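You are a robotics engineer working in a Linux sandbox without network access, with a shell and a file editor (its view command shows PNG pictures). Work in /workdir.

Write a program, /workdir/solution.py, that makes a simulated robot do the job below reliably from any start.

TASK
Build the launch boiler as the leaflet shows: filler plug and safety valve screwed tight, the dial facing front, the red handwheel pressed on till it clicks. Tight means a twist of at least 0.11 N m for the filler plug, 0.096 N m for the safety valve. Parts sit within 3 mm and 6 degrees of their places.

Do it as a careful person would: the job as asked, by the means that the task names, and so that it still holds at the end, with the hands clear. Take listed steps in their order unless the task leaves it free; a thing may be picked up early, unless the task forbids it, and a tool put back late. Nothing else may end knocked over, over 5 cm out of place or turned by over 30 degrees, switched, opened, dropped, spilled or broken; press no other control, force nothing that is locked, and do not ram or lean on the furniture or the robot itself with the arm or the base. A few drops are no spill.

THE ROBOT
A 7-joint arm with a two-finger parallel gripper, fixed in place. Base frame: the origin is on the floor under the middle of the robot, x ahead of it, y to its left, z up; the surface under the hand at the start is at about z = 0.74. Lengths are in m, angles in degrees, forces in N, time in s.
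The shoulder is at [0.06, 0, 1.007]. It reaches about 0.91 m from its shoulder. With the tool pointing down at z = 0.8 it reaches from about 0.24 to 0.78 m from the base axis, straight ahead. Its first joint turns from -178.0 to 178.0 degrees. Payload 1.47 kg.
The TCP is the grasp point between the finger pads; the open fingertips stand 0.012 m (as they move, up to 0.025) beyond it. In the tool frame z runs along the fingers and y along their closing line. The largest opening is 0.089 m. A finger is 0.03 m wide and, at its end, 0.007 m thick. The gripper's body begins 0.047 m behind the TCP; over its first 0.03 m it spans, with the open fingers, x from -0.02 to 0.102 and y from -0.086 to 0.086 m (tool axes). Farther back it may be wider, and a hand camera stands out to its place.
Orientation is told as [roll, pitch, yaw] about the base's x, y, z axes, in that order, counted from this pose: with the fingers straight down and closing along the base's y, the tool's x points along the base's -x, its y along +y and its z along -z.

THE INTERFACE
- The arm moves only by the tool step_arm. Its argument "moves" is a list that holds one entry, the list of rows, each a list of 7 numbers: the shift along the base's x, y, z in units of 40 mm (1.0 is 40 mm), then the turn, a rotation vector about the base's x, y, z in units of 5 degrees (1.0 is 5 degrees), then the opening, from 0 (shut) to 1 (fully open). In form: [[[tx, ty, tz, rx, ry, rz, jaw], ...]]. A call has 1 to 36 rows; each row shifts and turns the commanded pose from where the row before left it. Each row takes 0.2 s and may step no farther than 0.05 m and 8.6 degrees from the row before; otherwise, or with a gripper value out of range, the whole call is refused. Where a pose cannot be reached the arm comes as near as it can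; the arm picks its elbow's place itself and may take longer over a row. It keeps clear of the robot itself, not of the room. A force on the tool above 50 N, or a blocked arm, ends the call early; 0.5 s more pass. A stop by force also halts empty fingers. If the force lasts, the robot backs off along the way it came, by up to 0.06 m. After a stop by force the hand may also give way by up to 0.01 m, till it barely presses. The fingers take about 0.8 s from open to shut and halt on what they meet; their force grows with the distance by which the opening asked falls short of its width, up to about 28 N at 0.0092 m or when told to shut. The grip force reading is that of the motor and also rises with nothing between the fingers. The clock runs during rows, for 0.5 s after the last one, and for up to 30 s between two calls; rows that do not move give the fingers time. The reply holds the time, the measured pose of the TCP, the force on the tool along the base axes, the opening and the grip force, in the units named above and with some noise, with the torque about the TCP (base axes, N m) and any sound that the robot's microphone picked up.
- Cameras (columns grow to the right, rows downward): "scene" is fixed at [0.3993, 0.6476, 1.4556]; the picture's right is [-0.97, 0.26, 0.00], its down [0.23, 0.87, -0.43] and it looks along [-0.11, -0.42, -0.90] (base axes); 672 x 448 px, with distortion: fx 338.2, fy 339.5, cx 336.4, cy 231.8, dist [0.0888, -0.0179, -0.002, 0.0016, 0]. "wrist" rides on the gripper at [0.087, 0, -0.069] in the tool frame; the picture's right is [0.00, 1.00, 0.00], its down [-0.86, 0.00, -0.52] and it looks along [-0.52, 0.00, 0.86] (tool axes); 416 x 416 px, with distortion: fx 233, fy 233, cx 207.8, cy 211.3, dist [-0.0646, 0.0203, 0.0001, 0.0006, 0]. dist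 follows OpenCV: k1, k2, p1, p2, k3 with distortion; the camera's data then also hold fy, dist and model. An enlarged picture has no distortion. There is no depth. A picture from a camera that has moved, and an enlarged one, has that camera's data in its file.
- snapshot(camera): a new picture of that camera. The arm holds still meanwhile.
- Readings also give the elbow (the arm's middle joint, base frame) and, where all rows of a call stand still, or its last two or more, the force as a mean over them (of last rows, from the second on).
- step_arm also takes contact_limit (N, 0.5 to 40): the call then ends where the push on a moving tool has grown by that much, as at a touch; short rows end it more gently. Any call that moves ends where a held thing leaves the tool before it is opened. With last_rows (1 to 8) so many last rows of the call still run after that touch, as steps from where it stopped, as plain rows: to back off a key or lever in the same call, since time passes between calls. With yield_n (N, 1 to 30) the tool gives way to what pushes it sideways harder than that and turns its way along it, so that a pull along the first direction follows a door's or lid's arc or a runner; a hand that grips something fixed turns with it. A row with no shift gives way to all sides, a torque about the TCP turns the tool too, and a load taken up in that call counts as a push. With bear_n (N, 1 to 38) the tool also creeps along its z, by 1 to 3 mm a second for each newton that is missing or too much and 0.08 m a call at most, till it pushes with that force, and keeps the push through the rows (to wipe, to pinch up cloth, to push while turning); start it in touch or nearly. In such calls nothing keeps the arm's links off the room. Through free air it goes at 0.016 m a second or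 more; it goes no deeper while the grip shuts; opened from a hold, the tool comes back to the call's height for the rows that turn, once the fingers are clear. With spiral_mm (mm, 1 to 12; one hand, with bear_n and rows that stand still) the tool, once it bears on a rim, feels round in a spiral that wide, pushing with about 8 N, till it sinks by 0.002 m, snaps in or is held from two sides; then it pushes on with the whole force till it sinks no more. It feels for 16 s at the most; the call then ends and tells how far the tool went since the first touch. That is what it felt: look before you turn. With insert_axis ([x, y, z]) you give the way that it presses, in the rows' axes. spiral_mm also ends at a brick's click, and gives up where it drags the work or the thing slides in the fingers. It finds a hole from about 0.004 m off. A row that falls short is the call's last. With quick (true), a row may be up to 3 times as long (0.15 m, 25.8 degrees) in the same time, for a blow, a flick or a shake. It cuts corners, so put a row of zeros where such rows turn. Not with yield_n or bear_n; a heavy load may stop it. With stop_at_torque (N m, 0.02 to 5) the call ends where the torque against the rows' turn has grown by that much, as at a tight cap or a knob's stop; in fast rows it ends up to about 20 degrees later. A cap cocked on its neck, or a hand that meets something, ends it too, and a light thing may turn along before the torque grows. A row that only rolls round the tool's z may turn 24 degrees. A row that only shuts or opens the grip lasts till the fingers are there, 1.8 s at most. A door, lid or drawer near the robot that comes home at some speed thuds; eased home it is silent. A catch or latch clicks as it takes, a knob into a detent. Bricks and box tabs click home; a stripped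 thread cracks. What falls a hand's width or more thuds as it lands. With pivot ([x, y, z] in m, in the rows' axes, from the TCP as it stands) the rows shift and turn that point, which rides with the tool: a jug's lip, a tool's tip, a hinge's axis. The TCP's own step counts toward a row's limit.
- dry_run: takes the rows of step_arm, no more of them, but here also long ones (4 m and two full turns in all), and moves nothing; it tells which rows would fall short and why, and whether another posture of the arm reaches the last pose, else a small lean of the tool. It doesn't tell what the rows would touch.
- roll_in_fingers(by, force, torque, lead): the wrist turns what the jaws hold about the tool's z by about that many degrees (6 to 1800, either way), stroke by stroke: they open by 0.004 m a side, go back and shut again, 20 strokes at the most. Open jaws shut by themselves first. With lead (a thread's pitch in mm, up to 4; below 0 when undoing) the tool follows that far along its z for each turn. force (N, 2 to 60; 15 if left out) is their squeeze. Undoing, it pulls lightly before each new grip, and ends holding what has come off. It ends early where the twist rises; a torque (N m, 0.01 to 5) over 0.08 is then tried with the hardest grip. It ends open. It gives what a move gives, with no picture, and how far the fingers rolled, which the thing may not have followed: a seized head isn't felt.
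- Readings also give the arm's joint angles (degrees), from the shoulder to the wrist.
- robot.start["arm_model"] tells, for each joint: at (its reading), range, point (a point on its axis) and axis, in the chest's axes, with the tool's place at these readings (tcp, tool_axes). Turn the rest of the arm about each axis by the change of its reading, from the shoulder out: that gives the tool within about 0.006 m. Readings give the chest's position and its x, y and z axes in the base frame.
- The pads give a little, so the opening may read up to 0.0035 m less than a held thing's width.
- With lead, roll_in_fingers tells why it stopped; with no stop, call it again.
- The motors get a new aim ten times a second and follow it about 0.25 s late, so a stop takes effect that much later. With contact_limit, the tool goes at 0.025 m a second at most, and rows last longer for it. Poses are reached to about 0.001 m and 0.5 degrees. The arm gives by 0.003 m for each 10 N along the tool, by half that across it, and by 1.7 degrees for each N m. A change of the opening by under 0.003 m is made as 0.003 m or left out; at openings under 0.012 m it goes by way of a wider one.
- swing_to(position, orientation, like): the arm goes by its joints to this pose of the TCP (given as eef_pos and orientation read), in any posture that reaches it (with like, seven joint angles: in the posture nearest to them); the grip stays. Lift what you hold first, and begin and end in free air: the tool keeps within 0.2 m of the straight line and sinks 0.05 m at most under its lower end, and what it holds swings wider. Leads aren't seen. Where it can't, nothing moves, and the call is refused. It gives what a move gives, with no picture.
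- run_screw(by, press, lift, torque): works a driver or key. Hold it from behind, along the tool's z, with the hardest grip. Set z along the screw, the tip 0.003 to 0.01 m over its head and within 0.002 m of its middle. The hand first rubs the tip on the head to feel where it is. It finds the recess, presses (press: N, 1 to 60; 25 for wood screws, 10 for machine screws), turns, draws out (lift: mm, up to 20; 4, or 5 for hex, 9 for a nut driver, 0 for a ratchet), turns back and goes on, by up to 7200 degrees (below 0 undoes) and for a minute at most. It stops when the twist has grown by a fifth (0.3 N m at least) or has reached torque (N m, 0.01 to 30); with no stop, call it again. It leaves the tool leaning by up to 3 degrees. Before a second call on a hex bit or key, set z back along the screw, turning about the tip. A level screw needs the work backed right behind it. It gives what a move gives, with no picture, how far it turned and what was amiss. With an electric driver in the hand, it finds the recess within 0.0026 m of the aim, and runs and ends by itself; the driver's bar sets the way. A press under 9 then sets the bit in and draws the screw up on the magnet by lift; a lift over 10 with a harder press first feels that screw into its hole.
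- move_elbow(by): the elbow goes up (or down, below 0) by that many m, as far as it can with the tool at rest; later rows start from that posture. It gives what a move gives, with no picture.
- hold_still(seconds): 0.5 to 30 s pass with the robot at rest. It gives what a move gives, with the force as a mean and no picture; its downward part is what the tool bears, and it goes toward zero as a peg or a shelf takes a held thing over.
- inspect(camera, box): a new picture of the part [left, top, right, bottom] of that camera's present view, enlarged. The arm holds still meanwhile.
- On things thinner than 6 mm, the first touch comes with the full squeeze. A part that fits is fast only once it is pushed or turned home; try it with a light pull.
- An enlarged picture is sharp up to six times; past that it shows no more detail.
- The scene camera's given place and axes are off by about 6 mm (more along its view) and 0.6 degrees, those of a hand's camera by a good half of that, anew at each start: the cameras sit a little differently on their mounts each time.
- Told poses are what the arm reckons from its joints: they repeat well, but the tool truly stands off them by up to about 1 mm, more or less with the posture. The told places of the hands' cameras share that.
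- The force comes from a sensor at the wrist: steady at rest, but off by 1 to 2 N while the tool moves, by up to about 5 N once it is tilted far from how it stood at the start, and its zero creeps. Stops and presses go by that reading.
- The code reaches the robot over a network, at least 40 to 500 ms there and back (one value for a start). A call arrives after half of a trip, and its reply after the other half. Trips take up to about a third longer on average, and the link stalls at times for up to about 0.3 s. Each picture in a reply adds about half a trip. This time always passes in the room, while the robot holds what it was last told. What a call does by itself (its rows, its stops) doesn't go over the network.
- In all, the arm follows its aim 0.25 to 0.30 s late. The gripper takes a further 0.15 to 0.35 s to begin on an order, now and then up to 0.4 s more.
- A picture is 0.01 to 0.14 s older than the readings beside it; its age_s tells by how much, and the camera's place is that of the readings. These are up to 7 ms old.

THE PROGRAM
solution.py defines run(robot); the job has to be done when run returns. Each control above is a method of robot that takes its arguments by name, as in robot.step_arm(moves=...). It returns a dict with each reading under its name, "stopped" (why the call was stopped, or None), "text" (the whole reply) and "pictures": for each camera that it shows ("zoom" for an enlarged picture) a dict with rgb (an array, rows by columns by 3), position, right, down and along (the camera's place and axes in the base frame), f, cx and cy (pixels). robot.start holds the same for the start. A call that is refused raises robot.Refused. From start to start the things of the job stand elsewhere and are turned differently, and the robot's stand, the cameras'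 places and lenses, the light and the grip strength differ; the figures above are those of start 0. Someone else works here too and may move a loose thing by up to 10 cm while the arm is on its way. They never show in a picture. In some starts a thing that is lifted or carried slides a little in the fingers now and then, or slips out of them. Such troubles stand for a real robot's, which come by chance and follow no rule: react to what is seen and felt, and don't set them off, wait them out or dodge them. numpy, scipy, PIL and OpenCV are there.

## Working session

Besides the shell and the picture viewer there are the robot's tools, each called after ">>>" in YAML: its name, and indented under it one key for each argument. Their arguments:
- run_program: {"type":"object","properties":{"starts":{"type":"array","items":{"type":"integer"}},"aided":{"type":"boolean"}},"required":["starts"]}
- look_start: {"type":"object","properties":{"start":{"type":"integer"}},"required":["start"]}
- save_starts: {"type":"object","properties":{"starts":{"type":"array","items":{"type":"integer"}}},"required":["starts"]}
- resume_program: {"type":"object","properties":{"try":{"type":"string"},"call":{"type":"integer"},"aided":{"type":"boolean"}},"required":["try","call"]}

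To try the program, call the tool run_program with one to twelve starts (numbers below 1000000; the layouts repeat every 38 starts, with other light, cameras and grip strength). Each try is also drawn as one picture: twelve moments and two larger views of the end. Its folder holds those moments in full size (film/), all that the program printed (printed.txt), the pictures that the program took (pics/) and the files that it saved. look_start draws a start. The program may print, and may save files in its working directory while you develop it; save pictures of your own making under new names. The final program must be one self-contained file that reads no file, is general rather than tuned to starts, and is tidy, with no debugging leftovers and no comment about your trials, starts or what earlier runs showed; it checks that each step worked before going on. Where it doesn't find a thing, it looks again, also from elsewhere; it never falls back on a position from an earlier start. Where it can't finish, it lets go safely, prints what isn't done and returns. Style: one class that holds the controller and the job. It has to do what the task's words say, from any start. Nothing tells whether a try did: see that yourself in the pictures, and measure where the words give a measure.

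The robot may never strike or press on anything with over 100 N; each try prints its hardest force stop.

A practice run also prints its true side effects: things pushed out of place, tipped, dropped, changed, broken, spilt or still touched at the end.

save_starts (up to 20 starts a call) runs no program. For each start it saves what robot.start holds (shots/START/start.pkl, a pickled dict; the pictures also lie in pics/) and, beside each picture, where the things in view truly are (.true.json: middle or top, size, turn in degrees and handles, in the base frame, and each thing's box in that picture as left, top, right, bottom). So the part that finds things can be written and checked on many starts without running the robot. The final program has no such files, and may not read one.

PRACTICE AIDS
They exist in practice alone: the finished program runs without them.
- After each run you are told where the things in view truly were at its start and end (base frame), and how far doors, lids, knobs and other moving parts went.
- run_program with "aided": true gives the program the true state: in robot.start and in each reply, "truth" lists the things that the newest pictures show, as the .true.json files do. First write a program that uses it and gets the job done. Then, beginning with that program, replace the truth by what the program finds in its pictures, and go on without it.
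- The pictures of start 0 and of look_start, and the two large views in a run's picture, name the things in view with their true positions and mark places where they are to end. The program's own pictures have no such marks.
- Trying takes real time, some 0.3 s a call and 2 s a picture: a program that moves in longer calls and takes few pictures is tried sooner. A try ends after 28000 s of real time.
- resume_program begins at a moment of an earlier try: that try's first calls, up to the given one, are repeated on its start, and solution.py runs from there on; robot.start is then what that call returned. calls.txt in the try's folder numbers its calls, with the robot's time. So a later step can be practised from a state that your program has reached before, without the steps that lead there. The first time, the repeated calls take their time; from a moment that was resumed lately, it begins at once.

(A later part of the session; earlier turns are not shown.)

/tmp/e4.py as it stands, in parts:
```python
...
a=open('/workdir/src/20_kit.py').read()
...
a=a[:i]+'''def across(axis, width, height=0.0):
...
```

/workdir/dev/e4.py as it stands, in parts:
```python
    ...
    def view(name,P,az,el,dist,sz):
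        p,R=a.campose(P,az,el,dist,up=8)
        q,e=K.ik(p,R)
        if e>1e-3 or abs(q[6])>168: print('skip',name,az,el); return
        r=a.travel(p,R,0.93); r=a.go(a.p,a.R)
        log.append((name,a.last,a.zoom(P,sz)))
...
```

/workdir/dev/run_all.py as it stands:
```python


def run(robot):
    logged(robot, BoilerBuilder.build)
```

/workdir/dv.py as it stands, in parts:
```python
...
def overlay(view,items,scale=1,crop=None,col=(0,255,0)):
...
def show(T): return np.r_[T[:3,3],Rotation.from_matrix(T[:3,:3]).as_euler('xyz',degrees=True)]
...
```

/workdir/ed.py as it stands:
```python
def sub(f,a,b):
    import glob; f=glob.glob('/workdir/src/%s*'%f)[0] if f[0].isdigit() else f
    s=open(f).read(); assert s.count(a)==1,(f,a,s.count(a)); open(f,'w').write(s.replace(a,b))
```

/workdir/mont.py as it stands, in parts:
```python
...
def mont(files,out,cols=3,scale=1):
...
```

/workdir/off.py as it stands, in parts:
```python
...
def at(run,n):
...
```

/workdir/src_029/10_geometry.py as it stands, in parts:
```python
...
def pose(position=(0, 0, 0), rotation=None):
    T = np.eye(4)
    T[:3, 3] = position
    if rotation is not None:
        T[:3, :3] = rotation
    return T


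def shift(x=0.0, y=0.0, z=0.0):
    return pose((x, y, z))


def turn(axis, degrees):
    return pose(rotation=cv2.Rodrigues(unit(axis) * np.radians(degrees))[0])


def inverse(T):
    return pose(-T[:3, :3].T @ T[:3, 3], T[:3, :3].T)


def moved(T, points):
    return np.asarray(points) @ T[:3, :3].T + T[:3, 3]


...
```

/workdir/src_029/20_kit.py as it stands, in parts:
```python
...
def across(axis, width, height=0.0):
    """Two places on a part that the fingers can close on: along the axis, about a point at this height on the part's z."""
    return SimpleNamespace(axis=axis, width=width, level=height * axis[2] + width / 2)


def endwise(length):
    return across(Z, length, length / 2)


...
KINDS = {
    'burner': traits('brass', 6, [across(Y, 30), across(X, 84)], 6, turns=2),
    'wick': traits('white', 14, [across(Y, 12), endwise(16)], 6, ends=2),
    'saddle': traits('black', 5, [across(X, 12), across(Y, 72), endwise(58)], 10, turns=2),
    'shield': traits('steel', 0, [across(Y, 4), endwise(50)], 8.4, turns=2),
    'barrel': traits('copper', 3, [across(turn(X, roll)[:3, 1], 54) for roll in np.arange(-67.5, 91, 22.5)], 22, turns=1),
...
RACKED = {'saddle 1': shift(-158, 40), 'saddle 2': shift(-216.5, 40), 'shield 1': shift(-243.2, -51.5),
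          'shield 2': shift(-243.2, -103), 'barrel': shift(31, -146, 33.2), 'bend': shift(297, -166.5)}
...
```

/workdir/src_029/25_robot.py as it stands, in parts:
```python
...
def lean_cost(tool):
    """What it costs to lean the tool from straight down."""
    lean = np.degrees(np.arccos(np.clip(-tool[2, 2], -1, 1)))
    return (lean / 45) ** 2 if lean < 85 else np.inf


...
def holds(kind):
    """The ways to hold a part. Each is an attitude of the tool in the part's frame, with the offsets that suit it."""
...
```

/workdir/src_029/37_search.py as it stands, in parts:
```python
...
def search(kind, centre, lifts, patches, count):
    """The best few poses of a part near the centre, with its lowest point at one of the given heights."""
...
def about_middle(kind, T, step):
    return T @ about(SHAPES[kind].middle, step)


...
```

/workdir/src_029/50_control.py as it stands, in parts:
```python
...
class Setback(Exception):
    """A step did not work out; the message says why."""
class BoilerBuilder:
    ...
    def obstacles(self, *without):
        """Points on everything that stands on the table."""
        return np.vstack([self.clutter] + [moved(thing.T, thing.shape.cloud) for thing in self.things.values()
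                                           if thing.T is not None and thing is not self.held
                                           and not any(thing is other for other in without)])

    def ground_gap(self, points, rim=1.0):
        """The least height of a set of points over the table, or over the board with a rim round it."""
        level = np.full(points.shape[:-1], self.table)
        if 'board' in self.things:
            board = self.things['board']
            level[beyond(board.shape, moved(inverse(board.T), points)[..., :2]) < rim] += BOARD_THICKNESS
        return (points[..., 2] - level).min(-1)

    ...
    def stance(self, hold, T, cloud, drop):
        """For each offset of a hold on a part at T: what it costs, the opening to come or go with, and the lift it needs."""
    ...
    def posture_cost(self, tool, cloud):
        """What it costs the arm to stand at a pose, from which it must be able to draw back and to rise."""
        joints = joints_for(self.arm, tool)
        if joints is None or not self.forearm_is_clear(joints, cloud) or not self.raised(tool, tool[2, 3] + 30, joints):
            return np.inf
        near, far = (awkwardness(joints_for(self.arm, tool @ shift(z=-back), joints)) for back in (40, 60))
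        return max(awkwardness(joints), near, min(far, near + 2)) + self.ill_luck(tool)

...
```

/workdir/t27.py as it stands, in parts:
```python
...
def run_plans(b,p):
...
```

```bash
cd /workdir; grep -E 'bend|via' runs/029_start262/log.txt | grep -A14 'DROP bend' | cut -c1-170 | head -24; echo; grep -E 'bend' runs/029_start229/log.txt | cut -c1-170 | tail -12; echo; grep -v '] lower' runs/029_start261/log.txt | grep -A48 'wheel slipped' | cut -c1-170
```

```text
[1401 3262s p271] DROP bend (239.1 -106.6 98.4 | 0.5 -26.1 0.2)
the bend slipped out of the fingers
[1479 3389s p303] found bend (188.0 -58.6 16.2 | 103.9 -130.6 143.1) s0.79 i0.75 o0.00
[1487 3441s p306] located bend (188.3 -58.8 14.4 | 101.8 -130.0 142.9) s0.91 i0.82 o0.00 moved 1.1
[1487 3441s p306] plan bend via cost 3.1 pitch 0 w60 open 73/73 tip [-3.   5.6 23.7] lean 0 0
[1529 3555s p311] located bend (340.7 -78.1 6.0 | 95.4 -68.7 -158.7) s0.96 i0.84 o0.00 moved 5.8
[1529 3555s p311] plan bend via cost 3.8 pitch 90 w51 open 64/64 tip [0.  4.  6.6] lean 5 0
[1571 3676s p316] located bend (333.6 -83.2 6.1 | 95.5 -45.0 45.0) s0.91 i0.88 o0.00 moved 2.7
[1571 3676s p316] plan bend via cost 3.8 pitch -90 w51 open 64/64 tip [-0.  -4.   6.6] lean 6 0
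[1614 3792s p321] located bend (332.5 -83.5 6.1 | 95.5 -44.7 45.3) s0.91 i0.88 o0.00 moved 2.5
[1614 3792s p321] plan bend via cost 4.0 pitch -98 w51 open 64/64 tip [-0.  -2.4 21.9] lean 2 8
[1657 3907s p326] located bend (332.5 -83.2 6.1 | 95.6 -44.1 45.9) s0.90 i0.88 o0.00 moved 2.4
[1657 3907s p326] plan bend via cost 4.0 pitch -98 w45 open 58/58 tip [ 0.  -2.3 37.1] lean 2 8
[1702 4026s p331] located bend (332.6 -82.7 6.1 | 95.5 -45.2 44.8) s0.91 i0.88 o0.00 moved 2.5
[1702 4026s p331] plan bend via cost 4.3 pitch -90 w51 open 64/64 tip [-0.  -4.   6.6] lean 6 0

[2325 5177s p473] located bend (335.1 -84.2 6.1 | 95.2 -45.4 -135.4) s0.92 i0.88 o0.00 moved 2.6
[2325 5177s p473] plan bend via cost 5.2 pitch 98 w51 open 64/64 tip [ 0.   2.4 21.9] lean 2 8
[2368 5289s p478] located bend (333.7 -83.0 5.9 | 95.1 -44.7 -134.7) s0.93 i0.88 o0.00 moved 1.3
[2368 5289s p478] plan bend via cost 5.2 pitch 105 w45 open 58/58 tip [-0.   0.6 37.2] lean 10 15
[2415 5408s p483] located bend (333.5 -82.5 5.9 | 95.3 -45.0 -135.0) s0.93 i0.88 o0.00 moved 1.3
[2415 5408s p483] plan bend via cost 5.2 pitch 82 w51 open 64/64 tip [0.  2.  3.2] lean 13 8
[2461 5524s p488] located bend (334.1 -82.6 6.0 | 95.3 -45.0 -135.0) s0.93 i0.88 o0.00 moved 2.0
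[2461 5524s p488] plan bend via cost 5.4 pitch 98 w45 open 58/58 tip [-0.   2.3 37.1] lean 2 8
[2504 5637s p493] located bend (333.7 -83.0 6.1 | 95.3 -44.9 -134.9) s0.93 i0.88 o0.00 moved 3.1
[2504 5637s p493] plan bend via cost 5.5 pitch 90 w51 open 64/64 tip [0.  4.  3.6] lean 5 0
GAVE UP the bend could not be put in its place
not done: bend

the wheel slipped out of the fingers
[1026 1959s p203] assembly [-0.6  0.5  0. ] yaw 0.03 bedplate [-0.  0.  0.] s0.65 n295 barrel [ 0.1 -0.  -0. ] s0.64 n500
[1030 1959s p207] sits saddle 1 s0.81 n105 best 0.84 (-0.0 -0.1 3.2 | 0.2 0.4 -0.6)
[1031 1959s p208] sits saddle 2 s0.78 n86 best 0.78 (0.0 0.0 0.0 | 0.0 0.0 -0.0)
[1033 1959s p210] sits shield 2 s0.92 n375 best 0.92 (-0.4 0.0 0.4 | -0.2 -0.6 0.1)
[1034 1959s p211] sits barrel s0.59 n502 best 0.59 (0.0 -0.0 -0.1 | -0.0 0.0 -0.0)
[1035 1959s p212] sits plug s0.85 n46 best 0.85 (0.0 0.0 -0.0 | -0.0 0.0 0.0)
[1036 1959s p213] sits valve s0.78 n153 best 0.78 (0.2 -0.1 0.3 | 0.0 0.1 2.1)
[1037 1959s p214] sits dome s0.84 n137 best 0.84 (0.1 -0.1 1.6 | 0.9 0.7 4.7)
[1038 1959s p215] sits dial s0.84 n174 best 0.84 (0.1 -0.0 0.5 | 0.2 1.2 0.1)
[1043 1977s p216] assembly [-0.1  0.5 -0.2] yaw 0.00 bedplate [-0.  0.  0.] s0.52 n302 barrel [-0.  -0.1 -0. ] s0.64 n399
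[1052 1982s p221] assembly [ 0.3 -0.5 -0.3] yaw -0.01 bedplate [ 0.  0. -0.] s0.52 n356 barrel [ 0.2 -0.   0. ] s0.63 n458
[1074 2006s p228] found wheel (443.4 -33.8 -2.5 | 177.5 -92.1 -134.9) s0.59 i0.96 o0.01
[1082 2022s p231] located wheel (443.3 -33.5 -11.3 | 0.4 -95.3 46.9) s0.89 i0.95 o0.04 moved 0.5
[1082 2022s p231] plan wheel final cost 3.2 pitch 15 w32 open 45/45 tip [-12.4   0.    4.6] lean 15 15
[1087 2040s p232] hover (442.8 -33.4 -11.1 | 0.6 -89.9 46.9) s0.89 last 0.89
[1095 2052s p232] grip w31.4 of 32.0 28.1 [-0.1 -0.2 -0.5] [-0.3  0.5]
[1102 2065s p233] in hand s0.83 (-0.4 0.0 1.8 | 0.1 0.0 0.0)
[1103 2065s p234] assembly [0.1 0.4 1. ] yaw 0.00 bedplate [ 0. -0.  0.] s0.88 n111 barrel [-0.3  0.1  0. ] s0.58 n454 dome [-0.  0. -0.] s0.66 n143
[1122 2091s p234] STUCK (-0.2 -0.8 4.6 | 0.1 0.2 -0.1) [0.5 0.3 4.6]
[1127 2095s p235] in hand s0.86 (0.1 0.0 -0.5 | -0.1 -0.0 -0.0)
[1128 2095s p236] assembly [-0.2  0.1  0.3] yaw -0.02 bedplate [-0. -0. -0.] s0.87 n121 barrel [0.1 0.1 0. ] s0.59 n455 dome [-0. -0. -0.] s0.70 n140
[1147 2121s p236] STUCK (-0.3 -0.5 4.9 | 0.1 -0.3 0.0) [1.2 1.5 3.7]
[1152 2126s p237] in hand s0.87 (0.2 0.0 -0.3 | -0.1 -0.0 -0.0)
[1153 2126s p238] assembly [-0.2  0.   0. ] yaw -0.01 bedplate [ 0. -0. -0.] s0.84 n122 barrel [0.1 0.1 0. ] s0.58 n455 dome [-0. -0. -0.] s0.75 n132
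[1178 2175s p238] seated (1.9 0.5 -4.2 | 0.1 -0.2 -0.4) [0.  1.6 2.9]
[1188 2194s p239] assembly [-0.2 -1.3 -0.7] yaw -0.02 bedplate [-0.  0.  0.] s0.44 n357 barrel [ 0.3 -0.1 -0. ] s0.54 n515 dome [0.  0.1 0. ] s0.57 n67
[1189 2194s p240] sits wheel s0.35 n279 best 0.84 (0.6 0.4 -2.9 | -0.7 0.2 -5.7)
[1189 2194s p240] sits wheel s0.85 n279 best 0.85 (0.6 0.5 -1.0 | -0.7 0.2 -5.1)
[1194 2209s p241] assembly [ 0.3  1.6 -0. ] yaw -0.02 bedplate [0. 0. 0.] s0.60 n221 barrel [-0.5 -0.   0. ] s0.60 n414 dome [-0. -0. -0.] s0.37 n70
[1201 2221s p241] stopped: stopped in row 10: the force on the tool changed by as much as was asked; the commanded pose now lies on the row's line, as far along as the to
[1201 2221s p241] touch [ 0.6  0.2 -1.4] [0.2 0.3 0.9]
[1202 2222s p241] press 14 [ 1.   0.9 -1.6] [-2.4 -2.7 14.5] False
[1203 2224s p241] press 21 [ 1.3  1.1 -1.7] [-4.4 -4.7 20.9] False
[1204 2226s p241] press 28 [ 1.6  1.3 -1.7] [-6.3 -5.6 27.9] False
[1205 2228s p241] press 36 [ 1.9  1.7 -1.7] [-8.  -8.1 36.3] False
the wheel did not click
[1217 2258s p244] located wheel (48.0 -0.4 148.2 | 179.6 -110.1 125.8) s0.82 i0.87 o0.01 moved 3.2
[1223 2276s p245] assembly [ 0.5 -0.9  0.2] yaw 0.01 bedplate [-0.  0.  0.] s0.54 n356 barrel [ 0.4 -0.1 -0. ] s0.58 n509 dome [0.1 0.1 0. ] s0.68 n76
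[1224 2276s p246] sits wheel s0.40 n278 best 0.89 (-0.1 0.3 3.1 | 0.3 -1.0 -6.2)
[1224 2276s p246] sits wheel s0.88 n278 best 0.88 (0.1 0.3 1.5 | 0.1 -0.1 -4.2)
[1229 2290s p247] assembly [0.2 1.4 0.2] yaw 0.00 bedplate [-0.  0.  0.] s0.57 n219 barrel [-0.2  0.   0. ] s0.59 n411 dome [-0. -0. -0.] s0.26 n69
[1233 2297s p247] stopped: stopped in row 9: the force on the tool changed by as much as was asked; the commanded pose now lies on the row's line, as far along as the too
[1233 2297s p247] touch [-0.3  0.4 -1.8] [-0.6 -0.1  0.2]
[1234 2299s p247] press 14 [ 0.6  1.1 -2.1] [-2.8 -2.6 14.4] False
[1235 2301s p247] press 21 [ 0.9  1.3 -2.2] [-5.1 -4.9 20.9] False
[1236 2303s p247] press 28 [ 1.4  1.6 -2. ] [-6.9 -7.4 28.3] False
[1237 2304s p247] press 36 [ 1.5  1.7 -2. ] [-8.  -8.5 36.3] False
the wheel did not click
```

```bash
cd /workdir && sed -n '1160,1180p' runs/029_start261/calls.txt | cut -c1-260; grep -E '^\[11[5-8][0-9] ' runs/029_start261/log.txt | cut -c1-700; echo; grep -v '] lower' runs/029_start233/log.txt | grep -E 'wheel|STUCK|seated|heard|press|touch ' | grep -A26 'DROP wheel' | cut -c1-170 | head -40; echo; grep -h -B3 -A3 'heard' runs/028_start21[67]/log.txt | grep -v '] lower' | cut -c1-150 | head -40
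```

```text
1160 2136.1 s step_arm
1161 2137.5 s step_arm
1162 2138.8 s step_arm
1163 2140.2 s step_arm
1164 2141.6 s step_arm
1165 2142.8 s step_arm
1166 2144.0 s step_arm
1167 2145.4 s step_arm
1168 2146.6 s step_arm
1169 2147.8 s step_arm
1170 2149.0 s step_arm
1171 2150.2 s step_arm
1172 2151.3 s step_arm
1173 2152.5 s step_arm
1174 2153.9 s step_arm
1175 2170.7 s step_arm
1176 2171.8 s step_arm
1177 2173.2 s step_arm
1178 2174.6 s step_arm
1179 2175.8 s step_arm
1180 2177.8 s step_arm
[1152 2126s p237] in hand s0.87 (0.2 0.0 -0.3 | -0.1 -0.0 -0.0)
[1153 2126s p238] assembly [-0.2  0.   0. ] yaw -0.01 bedplate [ 0. -0. -0.] s0.84 n122 barrel [0.1 0.1 0. ] s0.58 n455 dome [-0. -0. -0.] s0.75 n132
[1174 2154s p238] lower -0.4,0.5,18.0:0.0,0.0,0.0 -0.2,0.6,14.9:-0.5,0.0,-0.4 -0.1,-0.5,12.0:-0.5,-0.2,0.0 0.0,0.3,9.0:-0.4,0.1,0.0 0.0,-0.5,7.1:-0.7,0.5,0.1 0.0,1.1,5.1:-0.1,0.2,0.8 -0.0,0.6,5.1:-0.6,0.8,3.5 -0.0,0.5,5.1:-0.6,0.7,3.5 0.2,0.6,5.1:-1.5,-0.7,5.1 0.1,0.7,5.1:-0.5,1.2,4.0 0.2,0.7,5.0:-0.3,-0.2,5.5 0.1,0.6,5.0:0.2,0.3,5.6 -0.1,0.5,5.0:0.3,-0.2,5.9 -0.1,0.1,5.0:-1.3,-0.6,5.1 0.2,-0.1,4.9:-1.3,-0.7,4.9 0.0,-0.1,4.8:0.7,0.1,4.6 -0.0,-0.1,4.9:0.5,0.3,4.4
[1178 2175s p238] lower 1.6,-0.9,3.2:0.0,2.4,6.7 1.7,-2.1,-1.2:-0.4,0.5,-0.2 1.7,-1.4,-2.9:-0.1,2.0,1.3 1.7,-1.0,-4.2:0.0,1.6,2.9
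[1178 2175s p238] seated (1.9 0.5 -4.2 | 0.1 -0.2 -0.4) [0.  1.6 2.9]
[1188 2194s p239] assembly [-0.2 -1.3 -0.7] yaw -0.02 bedplate [-0.  0.  0.] s0.44 n357 barrel [ 0.3 -0.1 -0. ] s0.54 n515 dome [0.  0.1 0. ] s0.57 n67
[1189 2194s p240] sits wheel s0.35 n279 best 0.84 (0.6 0.4 -2.9 | -0.7 0.2 -5.7)
[1189 2194s p240] sits wheel s0.85 n279 best 0.85 (0.6 0.5 -1.0 | -0.7 0.2 -5.1)


[930 1895s p182] plan dome via cost 6.6 pitch 82 w30 open 43/43 tip [-3.4  0.  14.5] lean 21 67
[934 1918s p183] hover (441.2 -115.0 5.1 | 97.9 4.6 112.0) s0.86 last 0.88
[942 1933s p183] grip w29.6 of 30.0 27.9 [ 0.7 -0.1  0.7] [-0.   0.1]
[947 1947s p183] heard  thud
stopped in row 6: the held thing left the tool; the commanded pose is now the measured one
[947 1947s p183] stopped: stopped in row 6: the held thing left the tool; the commanded pose is now the measured one [ 0.5 -0.2  0.1]
the dome slipped out of the fingers
--
[1255 2576s p247] stopped: stopped in row 8: the force on the tool changed by as much as was asked; the commanded pose now lies on the row's line, as 
[1255 2576s p247] touch [-0.2  0.2 -0.3] [-0.3 -0.1  0.7]
[1256 2578s p247] press 14 [ 0.1  0.4 -0.5] [-2.6 -2.3 13.7] False
[1257 2580s p247] heard  snap
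[1257 2580s p247] press 21 [ 0.5  0.4 -1.6] [-4.7 -5.9 21.4] True
[1259 2584s p247] == done wheel cpu 332 rss 338
[1268 2610s p250] located separator (-145.6 -44.7 -0.1 | 0.1 144.1 42.6) s0.90 i0.87 o0.08 moved 1.2
--
[812 1642s p141] stopped: stopped in row 7: the force on the tool changed by as much as was asked; the commanded pose now lies on the row's line, as f
[812 1642s p141] touch [ 0.4 -0.7 -0.7] [0.  0.1 0.2]
[813 1644s p141] press 14 [ 0.8 -0.  -1.1] [-1.8 -3.2 13.5] False
[814 1646s p141] heard  snap
[814 1646s p141] press 21 [ 1.1 -0.  -1.8] [-1.7 -4.  19.8] True
[816 1649s p141] == done wheel cpu 205 rss 308
[825 1666s p144] located separator (-359.4 -144.9 6.9 | 90.4 -177.1 93.4) s0.93 i0.92 o0.00 moved 0.4
```

```bash
cd /workdir && cat > t77.py <<'E'
from off import *
import time
b=at('029_start262',317); p=b.things['bend']
print(show(inverse(b.things['board'].T)@p.T), b.ground_gap(moved(p.T,p.shape.cloud)))
cloud=b.obstacles(p)
T=shift(z=np.clip(-b.ground_gap(moved(p.T,p.shape.cloud),-3),0,2))@p.T
places=[b.things['board'].T@RACKED['bend']@s for s in KINDS['bend'].turns]
for hold in holds('bend'):
    if hold.width<10: continue
    l1=lean_cost(T@hold.frame); l2=min(lean_cost(P@hold.frame) for P in places)
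    if l1+l2>9: continue
    c1,_,_=b.stance(hold,T,cloud,0)
    out=[]
    for P in places:
        c2,_,_=b.stance(hold,P,cloud,0)
        tot=c1+c2+hold.costs; k=tot.argmin()
        out.append((np.isfinite(c2).sum(), round(float(tot[k]),1), round(b.posture_cost(P@hold.frame@pose(hold.offsets[k]),cloud),1)))
    print(hold.width,hold.pitch,round(l1,1),round(l2,1),len(c1),np.isfinite(c1).sum(),round(b.posture_cost(T@hold.frame,cloud),1),[(int(a),c,float(d)) for a,c,d in out])
E
python3 t77.py | cut -c1-150
```

```text
[333.61 -83.22   6.08  95.55  -0.15  44.97] -1.2218337882376318
45.2 -82.5 0.1 3.4 72 0 0.0 [(0, inf, inf), (0, inf, inf)]
45.2 -82.5 0.1 3.4 72 0 0.0 [(0, inf, inf), (72, inf, inf)]
45.2 -75.0 0.2 2.8 72 0 0.0 [(0, inf, inf), (0, inf, 3.2)]
45.2 -75.0 0.2 2.8 72 0 0.0 [(70, inf, inf), (72, inf, inf)]
45.2 -67.5 0.4 2.2 57 0 0.0 [(0, inf, inf), (0, inf, 3.2)]
45.2 -67.5 0.4 2.2 57 0 0.0 [(57, inf, inf), (57, inf, 5.0)]
45.2 -60.0 0.6 1.8 55 0 0.0 [(0, inf, inf), (0, inf, 2.9)]
45.2 -60.0 0.6 1.8 55 0 0.0 [(55, inf, inf), (55, inf, 4.2)]
45.2 -52.5 0.9 1.4 51 0 0.1 [(0, inf, 2.8), (27, inf, 2.4)]
45.2 -52.5 0.9 1.4 51 0 0.0 [(51, inf, 4.3), (51, inf, 3.7)]
45.2 -45.0 1.3 1.0 66 0 0.6 [(15, inf, 0.0), (66, inf, 2.4)]
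45.2 -45.0 1.3 1.0 66 0 0.2 [(66, inf, 1.8), (66, inf, 3.2)]
45.2 -37.5 1.7 0.7 76 0 1.0 [(75, inf, 0.0), (76, inf, 2.6)]
45.2 -37.5 1.7 0.7 76 0 0.3 [(76, inf, 1.8), (76, inf, 2.6)]
45.2 -30.0 2.1 0.4 67 0 inf [(67, inf, 0.0), (67, inf, 2.1)]
45.2 -30.0 2.1 0.4 67 0 inf [(67, inf, 1.8), (67, inf, 2.1)]
45.2 -22.5 2.6 0.2 86 0 inf [(86, inf, 0.0), (86, inf, 1.2)]
45.2 -22.5 2.6 0.2 86 0 inf [(86, inf, 1.7), (86, inf, 1.2)]
45.2 -15.0 3.2 0.1 97 0 inf [(97, inf, 0.0), (97, inf, 1.1)]
45.2 -15.0 3.2 0.1 97 0 inf [(97, inf, 1.6), (97, inf, 0.6)]
51.4 -82.5 0.1 3.4 170 7 0.0 [(0, inf, inf), (0, inf, inf)]
51.4 -82.5 0.1 3.4 170 7 0.0 [(0, inf, inf), (0, inf, inf)]
51.4 -75.0 0.2 2.8 168 4 0.0 [(0, inf, inf), (0, inf, inf)]
51.4 -75.0 0.2 2.8 168 4 0.0 [(0, inf, inf), (4, inf, inf)]
51.4 -67.5 0.4 2.2 177 5 0.0 [(0, inf, inf), (0, inf, 3.1)]
51.4 -67.5 0.4 2.2 177 5 0.0 [(2, inf, inf), (2, inf, inf)]
51.4 -60.0 0.6 1.8 180 2 0.0 [(0, inf, inf), (0, inf, 2.9)]
51.4 -60.0 0.6 1.8 180 2 0.0 [(4, inf, inf), (4, inf, 4.4)]
51.4 -52.5 0.9 1.4 160 3 0.1 [(0, inf, 2.5), (0, inf, 2.5)]
51.4 -52.5 0.9 1.4 160 1 0.0 [(3, inf, 4.2), (3, inf, 4.0)]
51.4 -45.0 1.3 1.0 156 4 0.6 [(0, inf, 0.0), (2, inf, 2.4)]
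51.4 -45.0 1.3 1.0 156 0 0.2 [(2, inf, 1.8), (2, inf, 3.4)]
51.4 -37.5 1.7 0.7 146 6 1.0 [(1, inf, 0.0), (1, inf, 2.8)]
51.4 -37.5 1.7 0.7 146 0 0.3 [(1, inf, 1.8), (1, inf, 3.0)]
51.4 -30.0 2.1 0.4 136 5 inf [(4, inf, 0.0), (4, inf, 2.4)]
51.4 -30.0 2.1 0.4 136 0 inf [(4, inf, 1.8), (4, inf, 2.4)]
51.4 -22.5 2.6 0.2 130 0 inf [(11, inf, 0.0), (11, inf, 1.4)]
51.4 -22.5 2.6 0.2 130 0 inf [(11, inf, 1.7), (11, inf, 1.4)]
51.4 -15.0 3.2 0.1 109 0 inf [(19, inf, 0.0), (19, inf, 1.2)]
51.4 -15.0 3.2 0.1 109 0 inf [(19, inf, 1.6), (19, inf, 0.8)]
```

```bash
cd /workdir && grep -l 'did not click' runs/*/log.txt; echo; for f in $(grep -l 'wheel slipped' runs/0[12]*/log.txt); do echo $f $(grep -A400 'wheel slipped' $f | grep -E 'STUCK|seated|heard  snap|done wheel' | head -4 | cut -d']' -f2 | cut -c1-28 | tr '\n' ';'); done; grep -E 'wheel|STUCK|seated|heard|press|touch ' runs/029_start233/log.txt | grep -A22 'wheel slipped' | cut -c1-150 | head -30
cat > t78.py <<'E'
from off import *
import re
ims=[]
for run,k in (('029_start261',1),('029_start261',0),('029_start233',2),('029_start233',0)):
    L=[l for l in open('runs/%s/log.txt'%run) if 'located wheel' in l and 'plan' not in l]
    L=[l for l in L if int(re.search(r'p(\d+)\]',l).group(1))>60]
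    print(L[k][:100])
    n=int(re.search(r'p(\d+)\]',L[k]).group(1)); b=at(run,n+1); T=b.things['wheel'].T
    for m in (n-1,n): ims.append(overlay(b.view(m),[],crop=(moved(T,(0,0,4.4)),22,370)))
mont(ims,'v/a.png',4)
E
python3 t78.py
```

```text
runs/029_start233/log.txt
runs/029_start261/log.txt

runs/022_start152/log.txt seated (0.5 0.6 0.6 | 0.1 0; heard snap; == done wheel cpu 248; seated (-0.4 0.4 -0.6 | -0.;
runs/022_start154/log.txt seated (1.0 -0.4 -0.5 | -0.; heard snap; == done wheel cpu 234; seated (0.4 -0.1 0.1 | -0.3;
runs/022_start156/log.txt seated (-0.1 -0.2 0.6 | -0.; heard snap; == done wheel cpu 254; seated (0.5 0.1 -0.6 | 0.1 ;
runs/022_start161/log.txt seated (-0.0 0.1 0.5 | 0.3 ; heard snap; == done wheel cpu 190; seated (-0.7 0.3 -1.0 | 0.1;
runs/024_start158/log.txt seated (-0.5 -0.6 0.5 | -0.; heard snap; == done wheel cpu 247 rss 3; seated (-0.1 -0.4 0.5 | -0.;
runs/024_start163/log.txt
runs/024_start165/log.txt seated (-1.2 -0.5 0.4 | 0.2; heard snap; == done wheel cpu 178 rss 3; seated (-0.7 -1.4 -0.4 | 0.;
runs/024_start166/log.txt seated (0.1 0.2 0.3 | -0.3 ; heard snap; == done wheel cpu 243 rss 3; seated (0.3 -0.2 -0.5 | 0.2;
runs/025_start167/log.txt seated (0.3 1.0 0.5 | -0.3 ; heard snap; == done wheel cpu 332 rss 2; seated (0.2 -0.1 -0.4 | -0.;
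runs/025_start169/log.txt seated (0.5 0.5 1.0 | 0.1 0; heard snap; == done wheel cpu 399 rss 3; seated (0.2 0.9 -0.9 | -0.1;
runs/025_start171/log.txt STUCK (0.2 -0.4 10.7 | 0.1 ; STUCK (-0.4 0.3 10.6 | 0.1 ; STUCK (2.3 -1.8 10.6 | -0.4; STUCK (1.1 -2.0 10.4 | 0.4 ;
runs/025_start176/log.txt seated (1.5 0.1 0.1 | 0.4 -; heard snap; == done wheel cpu 350 rss 3; seated (-0.6 -0.3 0.6 | -0.;
runs/027_start202/log.txt seated (0.3 -0.6 0.7 | 0.1 ; heard snap; == done wheel cpu 263 rss 2; seated (1.0 -0.2 0.3 | -0.3;
runs/028_start223/log.txt seated (0.1 -0.0 1.9 | 0.1 ; heard snap; == done wheel cpu 232 rss 3; seated (-0.1 -0.7 -0.0 | -0;
runs/029_start233/log.txt seated (-0.3 -0.1 -0.1 | -0; seated (-0.6 0.2 -2.6 | -0.; seated (-0.2 0.4 -0.9 | 0.0; seated (0.5 0.2 -0.2 | 0.0 ;
runs/029_start261/log.txt STUCK (-0.2 -0.8 4.6 | 0.1 ; STUCK (-0.3 -0.5 4.9 | 0.1 ; seated (1.9 0.5 -4.2 | 0.1 ; seated (0.4 -0.8 0.1 | -0.4;
the wheel slipped out of the fingers
[1209 2602s p246] found wheel (125.7 26.9 21.8 | 179.3 -123.5 40.0) s0.62 i0.99 o0.06
[1216 2618s p249] located wheel (125.2 27.0 21.7 | 179.6 -79.5 38.4) s0.90 i0.99 o0.12 moved 0.4
[1216 2618s p249] plan wheel final cost 4.2 pitch 30 w32 open 45/45 tip [-13.3   0.    9.4] lean 30 30
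the wheel slipped out of the fingers
[1308 2781s p282] found wheel (125.5 45.6 11.1 | 0.8 -38.3 42.9) s0.64 i0.98 o0.05
[1315 2799s p285] located wheel (125.2 44.9 21.5 | 179.4 -21.4 125.3) s0.89 i0.98 o0.07 moved 1.7
[1315 2799s p285] plan wheel final cost 2.9 pitch 8 w32 open 45/45 tip [-8.3 -0.   2.5] lean 7 7
[1342 2862s p288] seated (-0.3 -0.1 -0.1 | -0.1 -0.2 0.3) [-0.8 -0.7  2.9]
[1351 2872s p290] sits wheel s0.87 n280 best 0.87 (-0.0 -1.0 0.6 | -0.8 -1.4 -0.4)
[1363 2902s p291] touch [-0.  -0.8  0.6] [0.  0.2 0.8]
[1364 2904s p291] press 14 [ 0.7 -0.2  0.2] [-2.1 -4.9 15. ] False
[1365 2906s p291] press 21 [ 1.6  0.1 -0. ] [-3.2 -6.  21.4] False
[1366 2908s p291] press 28 [ 2.   0.4 -0. ] [-3.3 -6.9 27.3] False
[1367 2910s p291] press 36 [ 2.5  1.7 -0.6] [-4.5 -8.  34.7] False
the wheel did not click
[1379 2942s p294] located wheel (45.9 1.1 139.5 | 0.3 141.9 44.9) s0.89 i0.91 o0.02 moved 4.4
[1379 2942s p294] plan wheel final cost 1.7 pitch 15 w32 open 45/45 tip [-1.8  0.  -2.4] lean 15 15
[1416 3007s p299] seated (-0.6 0.2 -2.6 | -0.1 -0.1 -0.0) [-0.5 -0.7  3. ]
[1426 3025s p301] sits wheel s0.90 n281 best 0.90 (0.2 -0.3 -1.3 | -2.1 -0.5 3.0)
[1438 3056s p302] touch [-0.4 -0.6 -1.7] [ 0.  -0.2  0.7]
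[1439 3058s p302] press 14 [ 0.  -0.2 -1.9] [-3.1 -3.9 13.6] False
[1440 3060s p302] press 21 [ 0.2 -0.  -2.2] [-4.1 -6.8 21.6] False
[1441 3062s p302] press 28 [ 0.7  0.3 -2.1] [-5.9 -9.1 27.3] False
[1442 3064s p302] press 36 [ 1.6  0.8 -1.9] [ -7.5 -11.2  36.4] False
the wheel did not click
[1454 3095s p305] located wheel (45.9 1.4 148.3 | 179.8 -66.6 125.0) s0.88 i0.91 o0.02 moved 2.4
[1082 2022s p231] located wheel (443.3 -33.5 -11.3 | 0.4 -95.3 46.9) s0.89 i0.95 o0.04 moved 0.5

[1007 1920s p201] located wheel (405.4 -27.4 11.3 | 179.7 55.7 125.8) s0.90 i0.92 o0.04 moved 0.7

[1315 2799s p285] located wheel (125.2 44.9 21.5 | 179.4 -21.4 125.3) s0.89 i0.98 o0.07 moved 1.7

[1119 2454s p216] located wheel (363.8 -22.9 2.2 | 0.3 159.5 -135.6) s0.94 i0.93 o0.03 moved 1.0
```

View /workdir/v/a.png

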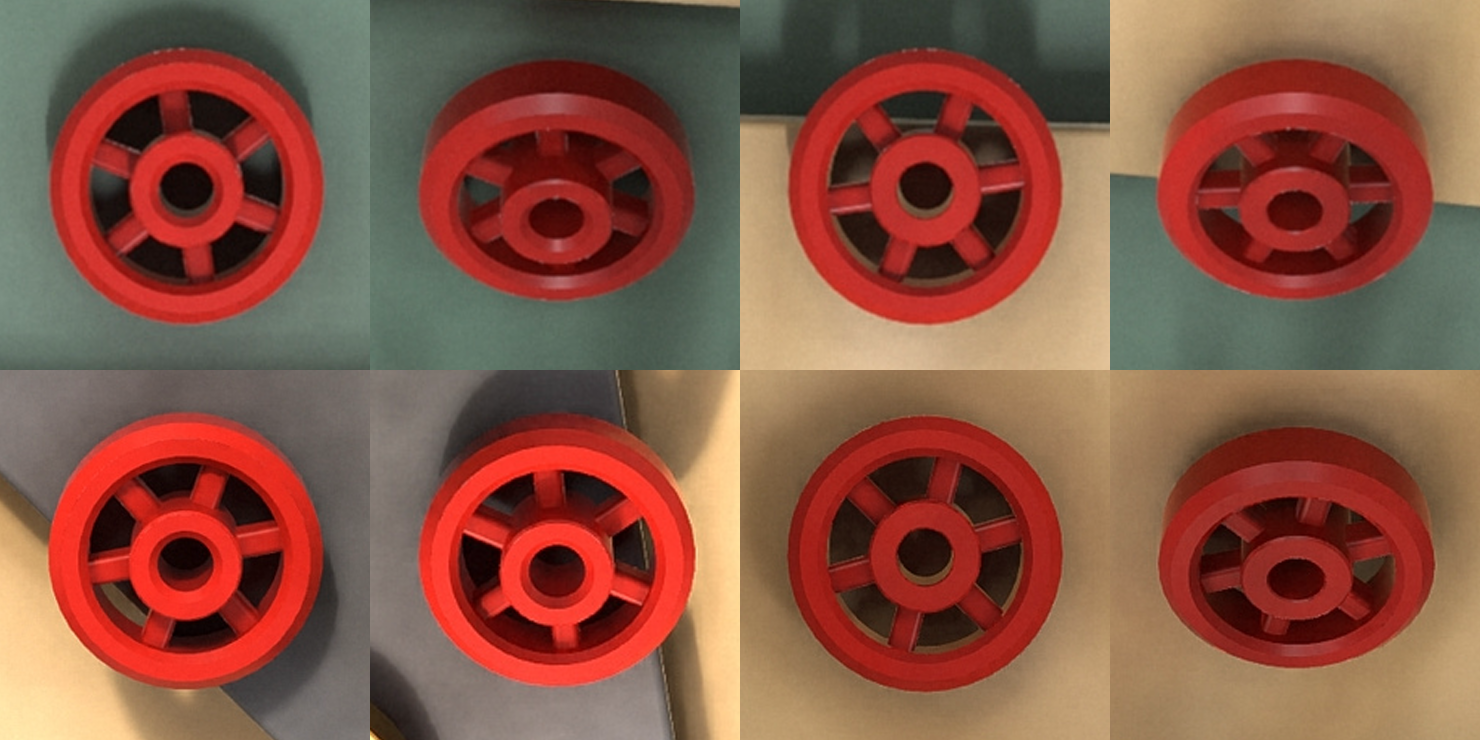

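```bash
cd /workdir && cat > e_now.py <<'E'
from ed import sub
sub('20',"'bend': shift(297, -166.5)}","'bend': shift(297, -166.5, 2.5)}")
sub('20',"[across(Y, 32), endwise(8.8)], 5.5, ends=2)","[across(Y, 32), endwise(8.8)], 5.5)")
sub('50',"T=T, last_seen=None, host=None,\n","T=T, last_seen=None, host=None, up=Z,\n")
sub('50',"""        part.last_seen, part.T = (self.tool @ part.grip)[:3, 3], None
""","""        T, part.T = self.tool @ part.grip, None
        part.last_seen, part.up = T[:3, 3], T[:3, 2]
""")
sub('50',"""                part.T = one.T
                return views
""","""                # The wheel looks much the same from both sides, so it is taken to lie the way up that it last did.
                part.T = about_middle(part.kind, one.T, turn(X, 180 * (part.kind == 'wheel' and one.T[:3, 2] @ part.up < 0)))
                return views
""")
sub('50',"""            self.held.T, self.held = self.tool @ self.held.grip, None
""","""            T = self.tool @ self.held.grip
            self.held.T, self.held.up, self.held = T, T[:3, 2], None
""")
sub('50',"""        if not self.clicked:
            raise Setback(f'the {part.name} did not click')""","""        if not self.clicked:
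            part.up = -Z
            raise Setback(f'the {part.name} did not click and is taken to be upside down')""")
sub('50',"""        if part.kind == 'barrel':
            attitudes = [turn(Z, heading""","""        if part.kind == 'bend':
            attitudes = [turn(X, 95.5), turn(X, -95.5)]
        if part.kind == 'barrel':
            attitudes = [turn(Z, heading""")
E
python3 e_now.py
cat > t79.py <<'E'
from off import *
import time,re
exec(open('t27.py').read().split("if __name__")[0].split('\n',1)[1])
for a in sys.argv[1:]:
    run,name,k=a.split(':'); run='029_start'+run
    L=[l for l in open('runs/%s/log.txt'%run) if 'located '+name in l]
    n=int(re.search(r'p(\d+)\]',L[int(k)]).group(1)); b=at(run,n+1); p=b.things[name]
    if name=='wheel' and p.T[2,2]>0: p.T=about_middle('wheel',p.T,turn(X,180))
    t=time.time(); print(a,show(inverse(b.things['board'].T)@p.T),run_plans(b,p),'%.0fs'%(time.time()-t),flush=True)
E
tail -22 t27.py | head -10; (timeout 280 python3 t79.py 261:wheel:3 233:wheel:3 233:wheel:5 261:wheel:1 233:wheel:2 > o1.txt 2>&1 &); timeout 280 python3 t79.py 262:bend:-5 229:bend:-3 228:bend:-3 231:bend:-2 232:bend:-4; cat o1.txt
```

```text
                continue
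            o+=' %s%.1f/%.0f/w%.0f'%('' if plan.spin is not None else 'via ',plan.cost,plan.pitch,plan.width)
            p.T=plan.goal
            if plan.spin is not None and b.is_placed(p): return o
            if plan.spin is not None: continue
            R=pose(rotation=p.T[:3,:3])
            if p.kind in LOOSE or p.kind=='saddle': p.T=b.resting(p,moved(p.T,p.shape.middle)*(1,1,0)+Z*(b.table+12),swing(R[:3,2],Z)@R if R[2,2]>.9 else R)
        return o+' LOOP FAIL'
    except Setback as e: return o+' FAIL'
if __name__=='__main__':
262:bend:-5 [333.29 -83.56   6.09  95.53  -0.16  44.91]  via 11.7/-30/w51 0.9/0/w6 36s
229:bend:-3 [ 333.49  -82.49    5.88  -95.29   -0.04 -135.04]  via 3.5/98/w51 via 9.8/30/w45 0.9/0/w6 36s
228:bend:-3 [324.42 -99.78   6.11  95.23   0.18  90.5 ]  via 3.5/-98/w51 via 10.5/-30/w51 0.9/0/w6 72s
231:bend:-2 [ 325.1  -100.16    6.87   95.56    0.1    90.51]  via 10.4/-30/w51 0.9/0/w6 1s
232:bend:-4 [331.73 -81.6    6.15  95.57   0.36  45.29]  via 3.5/-98/w51 via 10.3/-30/w51 0.9/0/w6 33s
261:wheel:3 [ 48.05   0.01 148.13 179.81   0.39  45.09]  via 9.2/120/w32 2.4/30/w32 13s
233:wheel:3 [ 45.91   1.09 148.26 179.75  -0.03  44.9 ]  via 9.4/120/w32 2.4/30/w32 11s
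233:wheel:5 [  45.95    1.81  148.27 -179.96    0.2   125.06]  via 9.4/120/w32 2.4/30/w32 12s
261:wheel:1 [ 443.3   -33.51   -2.51 -179.76   -0.31   46.89]  via 7.6/120/w32 4.7/60/w32 18s
233:wheel:2 [125.24  44.9   21.49 179.67   0.5  125.25]  via 8.2/112/w32 4.8/60/w32 26s
```

```bash
cd /workdir && ls && wc -l src/*.py && cat mk.sh && cat t79.py && cat t77.py
```

```text
a.txt
b.txt
col.pkl
d0.pkl
det_0.pkl
det_10.pkl
det_17.pkl
det_2.pkl
det_20.pkl
det_27.pkl
det_3.pkl
det_32.pkl
det_35.pkl
det_4.pkl
det_5.pkl
det_7.pkl
dev
diff.pkl
dv.py
e_now.py
ed.py
fails1.pkl
hole.py
inhand_020.pkl
inhand_022.pkl
inhand_024.pkl
lab.pkl
lens007.pkl
lens009.pkl
lg.sh
lp.sh
m1.py
m10.py
m11.py
m12.py
m13.py
m2.py
m3.py
m4.py
m5.py
m6.py
m7.py
m8.py
m9.py
mk.sh
mont.py
o1.txt
o2.txt
obs.pkl
off.py
p1.py
p2.py
pics
runs
shots
slips.py
solution.py
src
src_018
src_019
src_020
src_022
src_024
src_025
src_026
src_027
src_029
st.py
start0
t1.py
t10.py
t11.py
t12.py
t13.py
t14.py
t15.py
t16.py
t17.py
t18.py
t19.py
t2.py
t20.py
t21.py
t22.py
t23.py
t24.py
t25.py
t26.py
t27.py
t28.py
t29.py
t3.py
t30.py
t31.py
t32.py
t33.py
t34.py
t35.py
t36.py
t37.py
t38.py
t4.py
t40.py
t41.py
t42.py
t43.py
t44.py
t45.py
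t46.py
t47.py
t48.py
t49.py
t5.py
t50.py
t51.py
t52.py
t53.py
t54.py
t6.py
t60.py
t61.py
t62.py
t62a.txt
t62b.txt
t63.py
t64.py
t65.py
t66.py
t7.py
t70.py
t71.py
t72.py
t73.py
t74.py
t75.py
t76.py
t77.py
t78.py
t79.py
t8.py
t9.py
tab.py
tab2.py
v
   218 src/10_geometry.py
   200 src/20_kit.py
   194 src/25_robot.py
   191 src/30_vision.py
    76 src/35_finding.py
   339 src/37_search.py
  1123 src/50_control.py
  2341 total
cat src/*.py dev/keep.py ${1:-dev/run_all.py} > solution.py; python -m pyflakes solution.py 2>/dev/null | head; python -c "import ast;ast.parse(open('solution.py').read())"
from off import *
import time,re
exec(open('t27.py').read().split("if __name__")[0].split('\n',1)[1])
for a in sys.argv[1:]:
    run,name,k=a.split(':'); run='029_start'+run
    L=[l for l in open('runs/%s/log.txt'%run) if 'located '+name in l]
    n=int(re.search(r'p(\d+)\]',L[int(k)]).group(1)); b=at(run,n+1); p=b.things[name]
    if name=='wheel' and p.T[2,2]>0: p.T=about_middle('wheel',p.T,turn(X,180))
    t=time.time(); print(a,show(inverse(b.things['board'].T)@p.T),run_plans(b,p),'%.0fs'%(time.time()-t),flush=True)
from off import *
import time
b=at('029_start262',317); p=b.things['bend']
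print(show(inverse(b.things['board'].T)@p.T), b.ground_gap(moved(p.T,p.shape.cloud)))
cloud=b.obstacles(p)
T=shift(z=np.clip(-b.ground_gap(moved(p.T,p.shape.cloud),-3),0,2))@p.T
places=[b.things['board'].T@RACKED['bend']@s for s in KINDS['bend'].turns]
for hold in holds('bend'):
    if hold.width<10: continue
    l1=lean_cost(T@hold.frame); l2=min(lean_cost(P@hold.frame) for P in places)
    if l1+l2>9: continue
    c1,_,_=b.stance(hold,T,cloud,0)
    out=[]
    for P in places:
        c2,_,_=b.stance(hold,P,cloud,0)
        tot=c1+c2+hold.costs; k=tot.argmin()
        out.append((np.isfinite(c2).sum(), round(float(tot[k]),1), round(b.posture_cost(P@hold.frame@pose(hold.offsets[k]),cloud),1)))
    print(hold.width,hold.pitch,round(l1,1),round(l2,1),len(c1),np.isfinite(c1).sum(),round(b.posture_cost(T@hold.frame,cloud),1),[(int(a),c,float(d)) for a,c,d in out])
```

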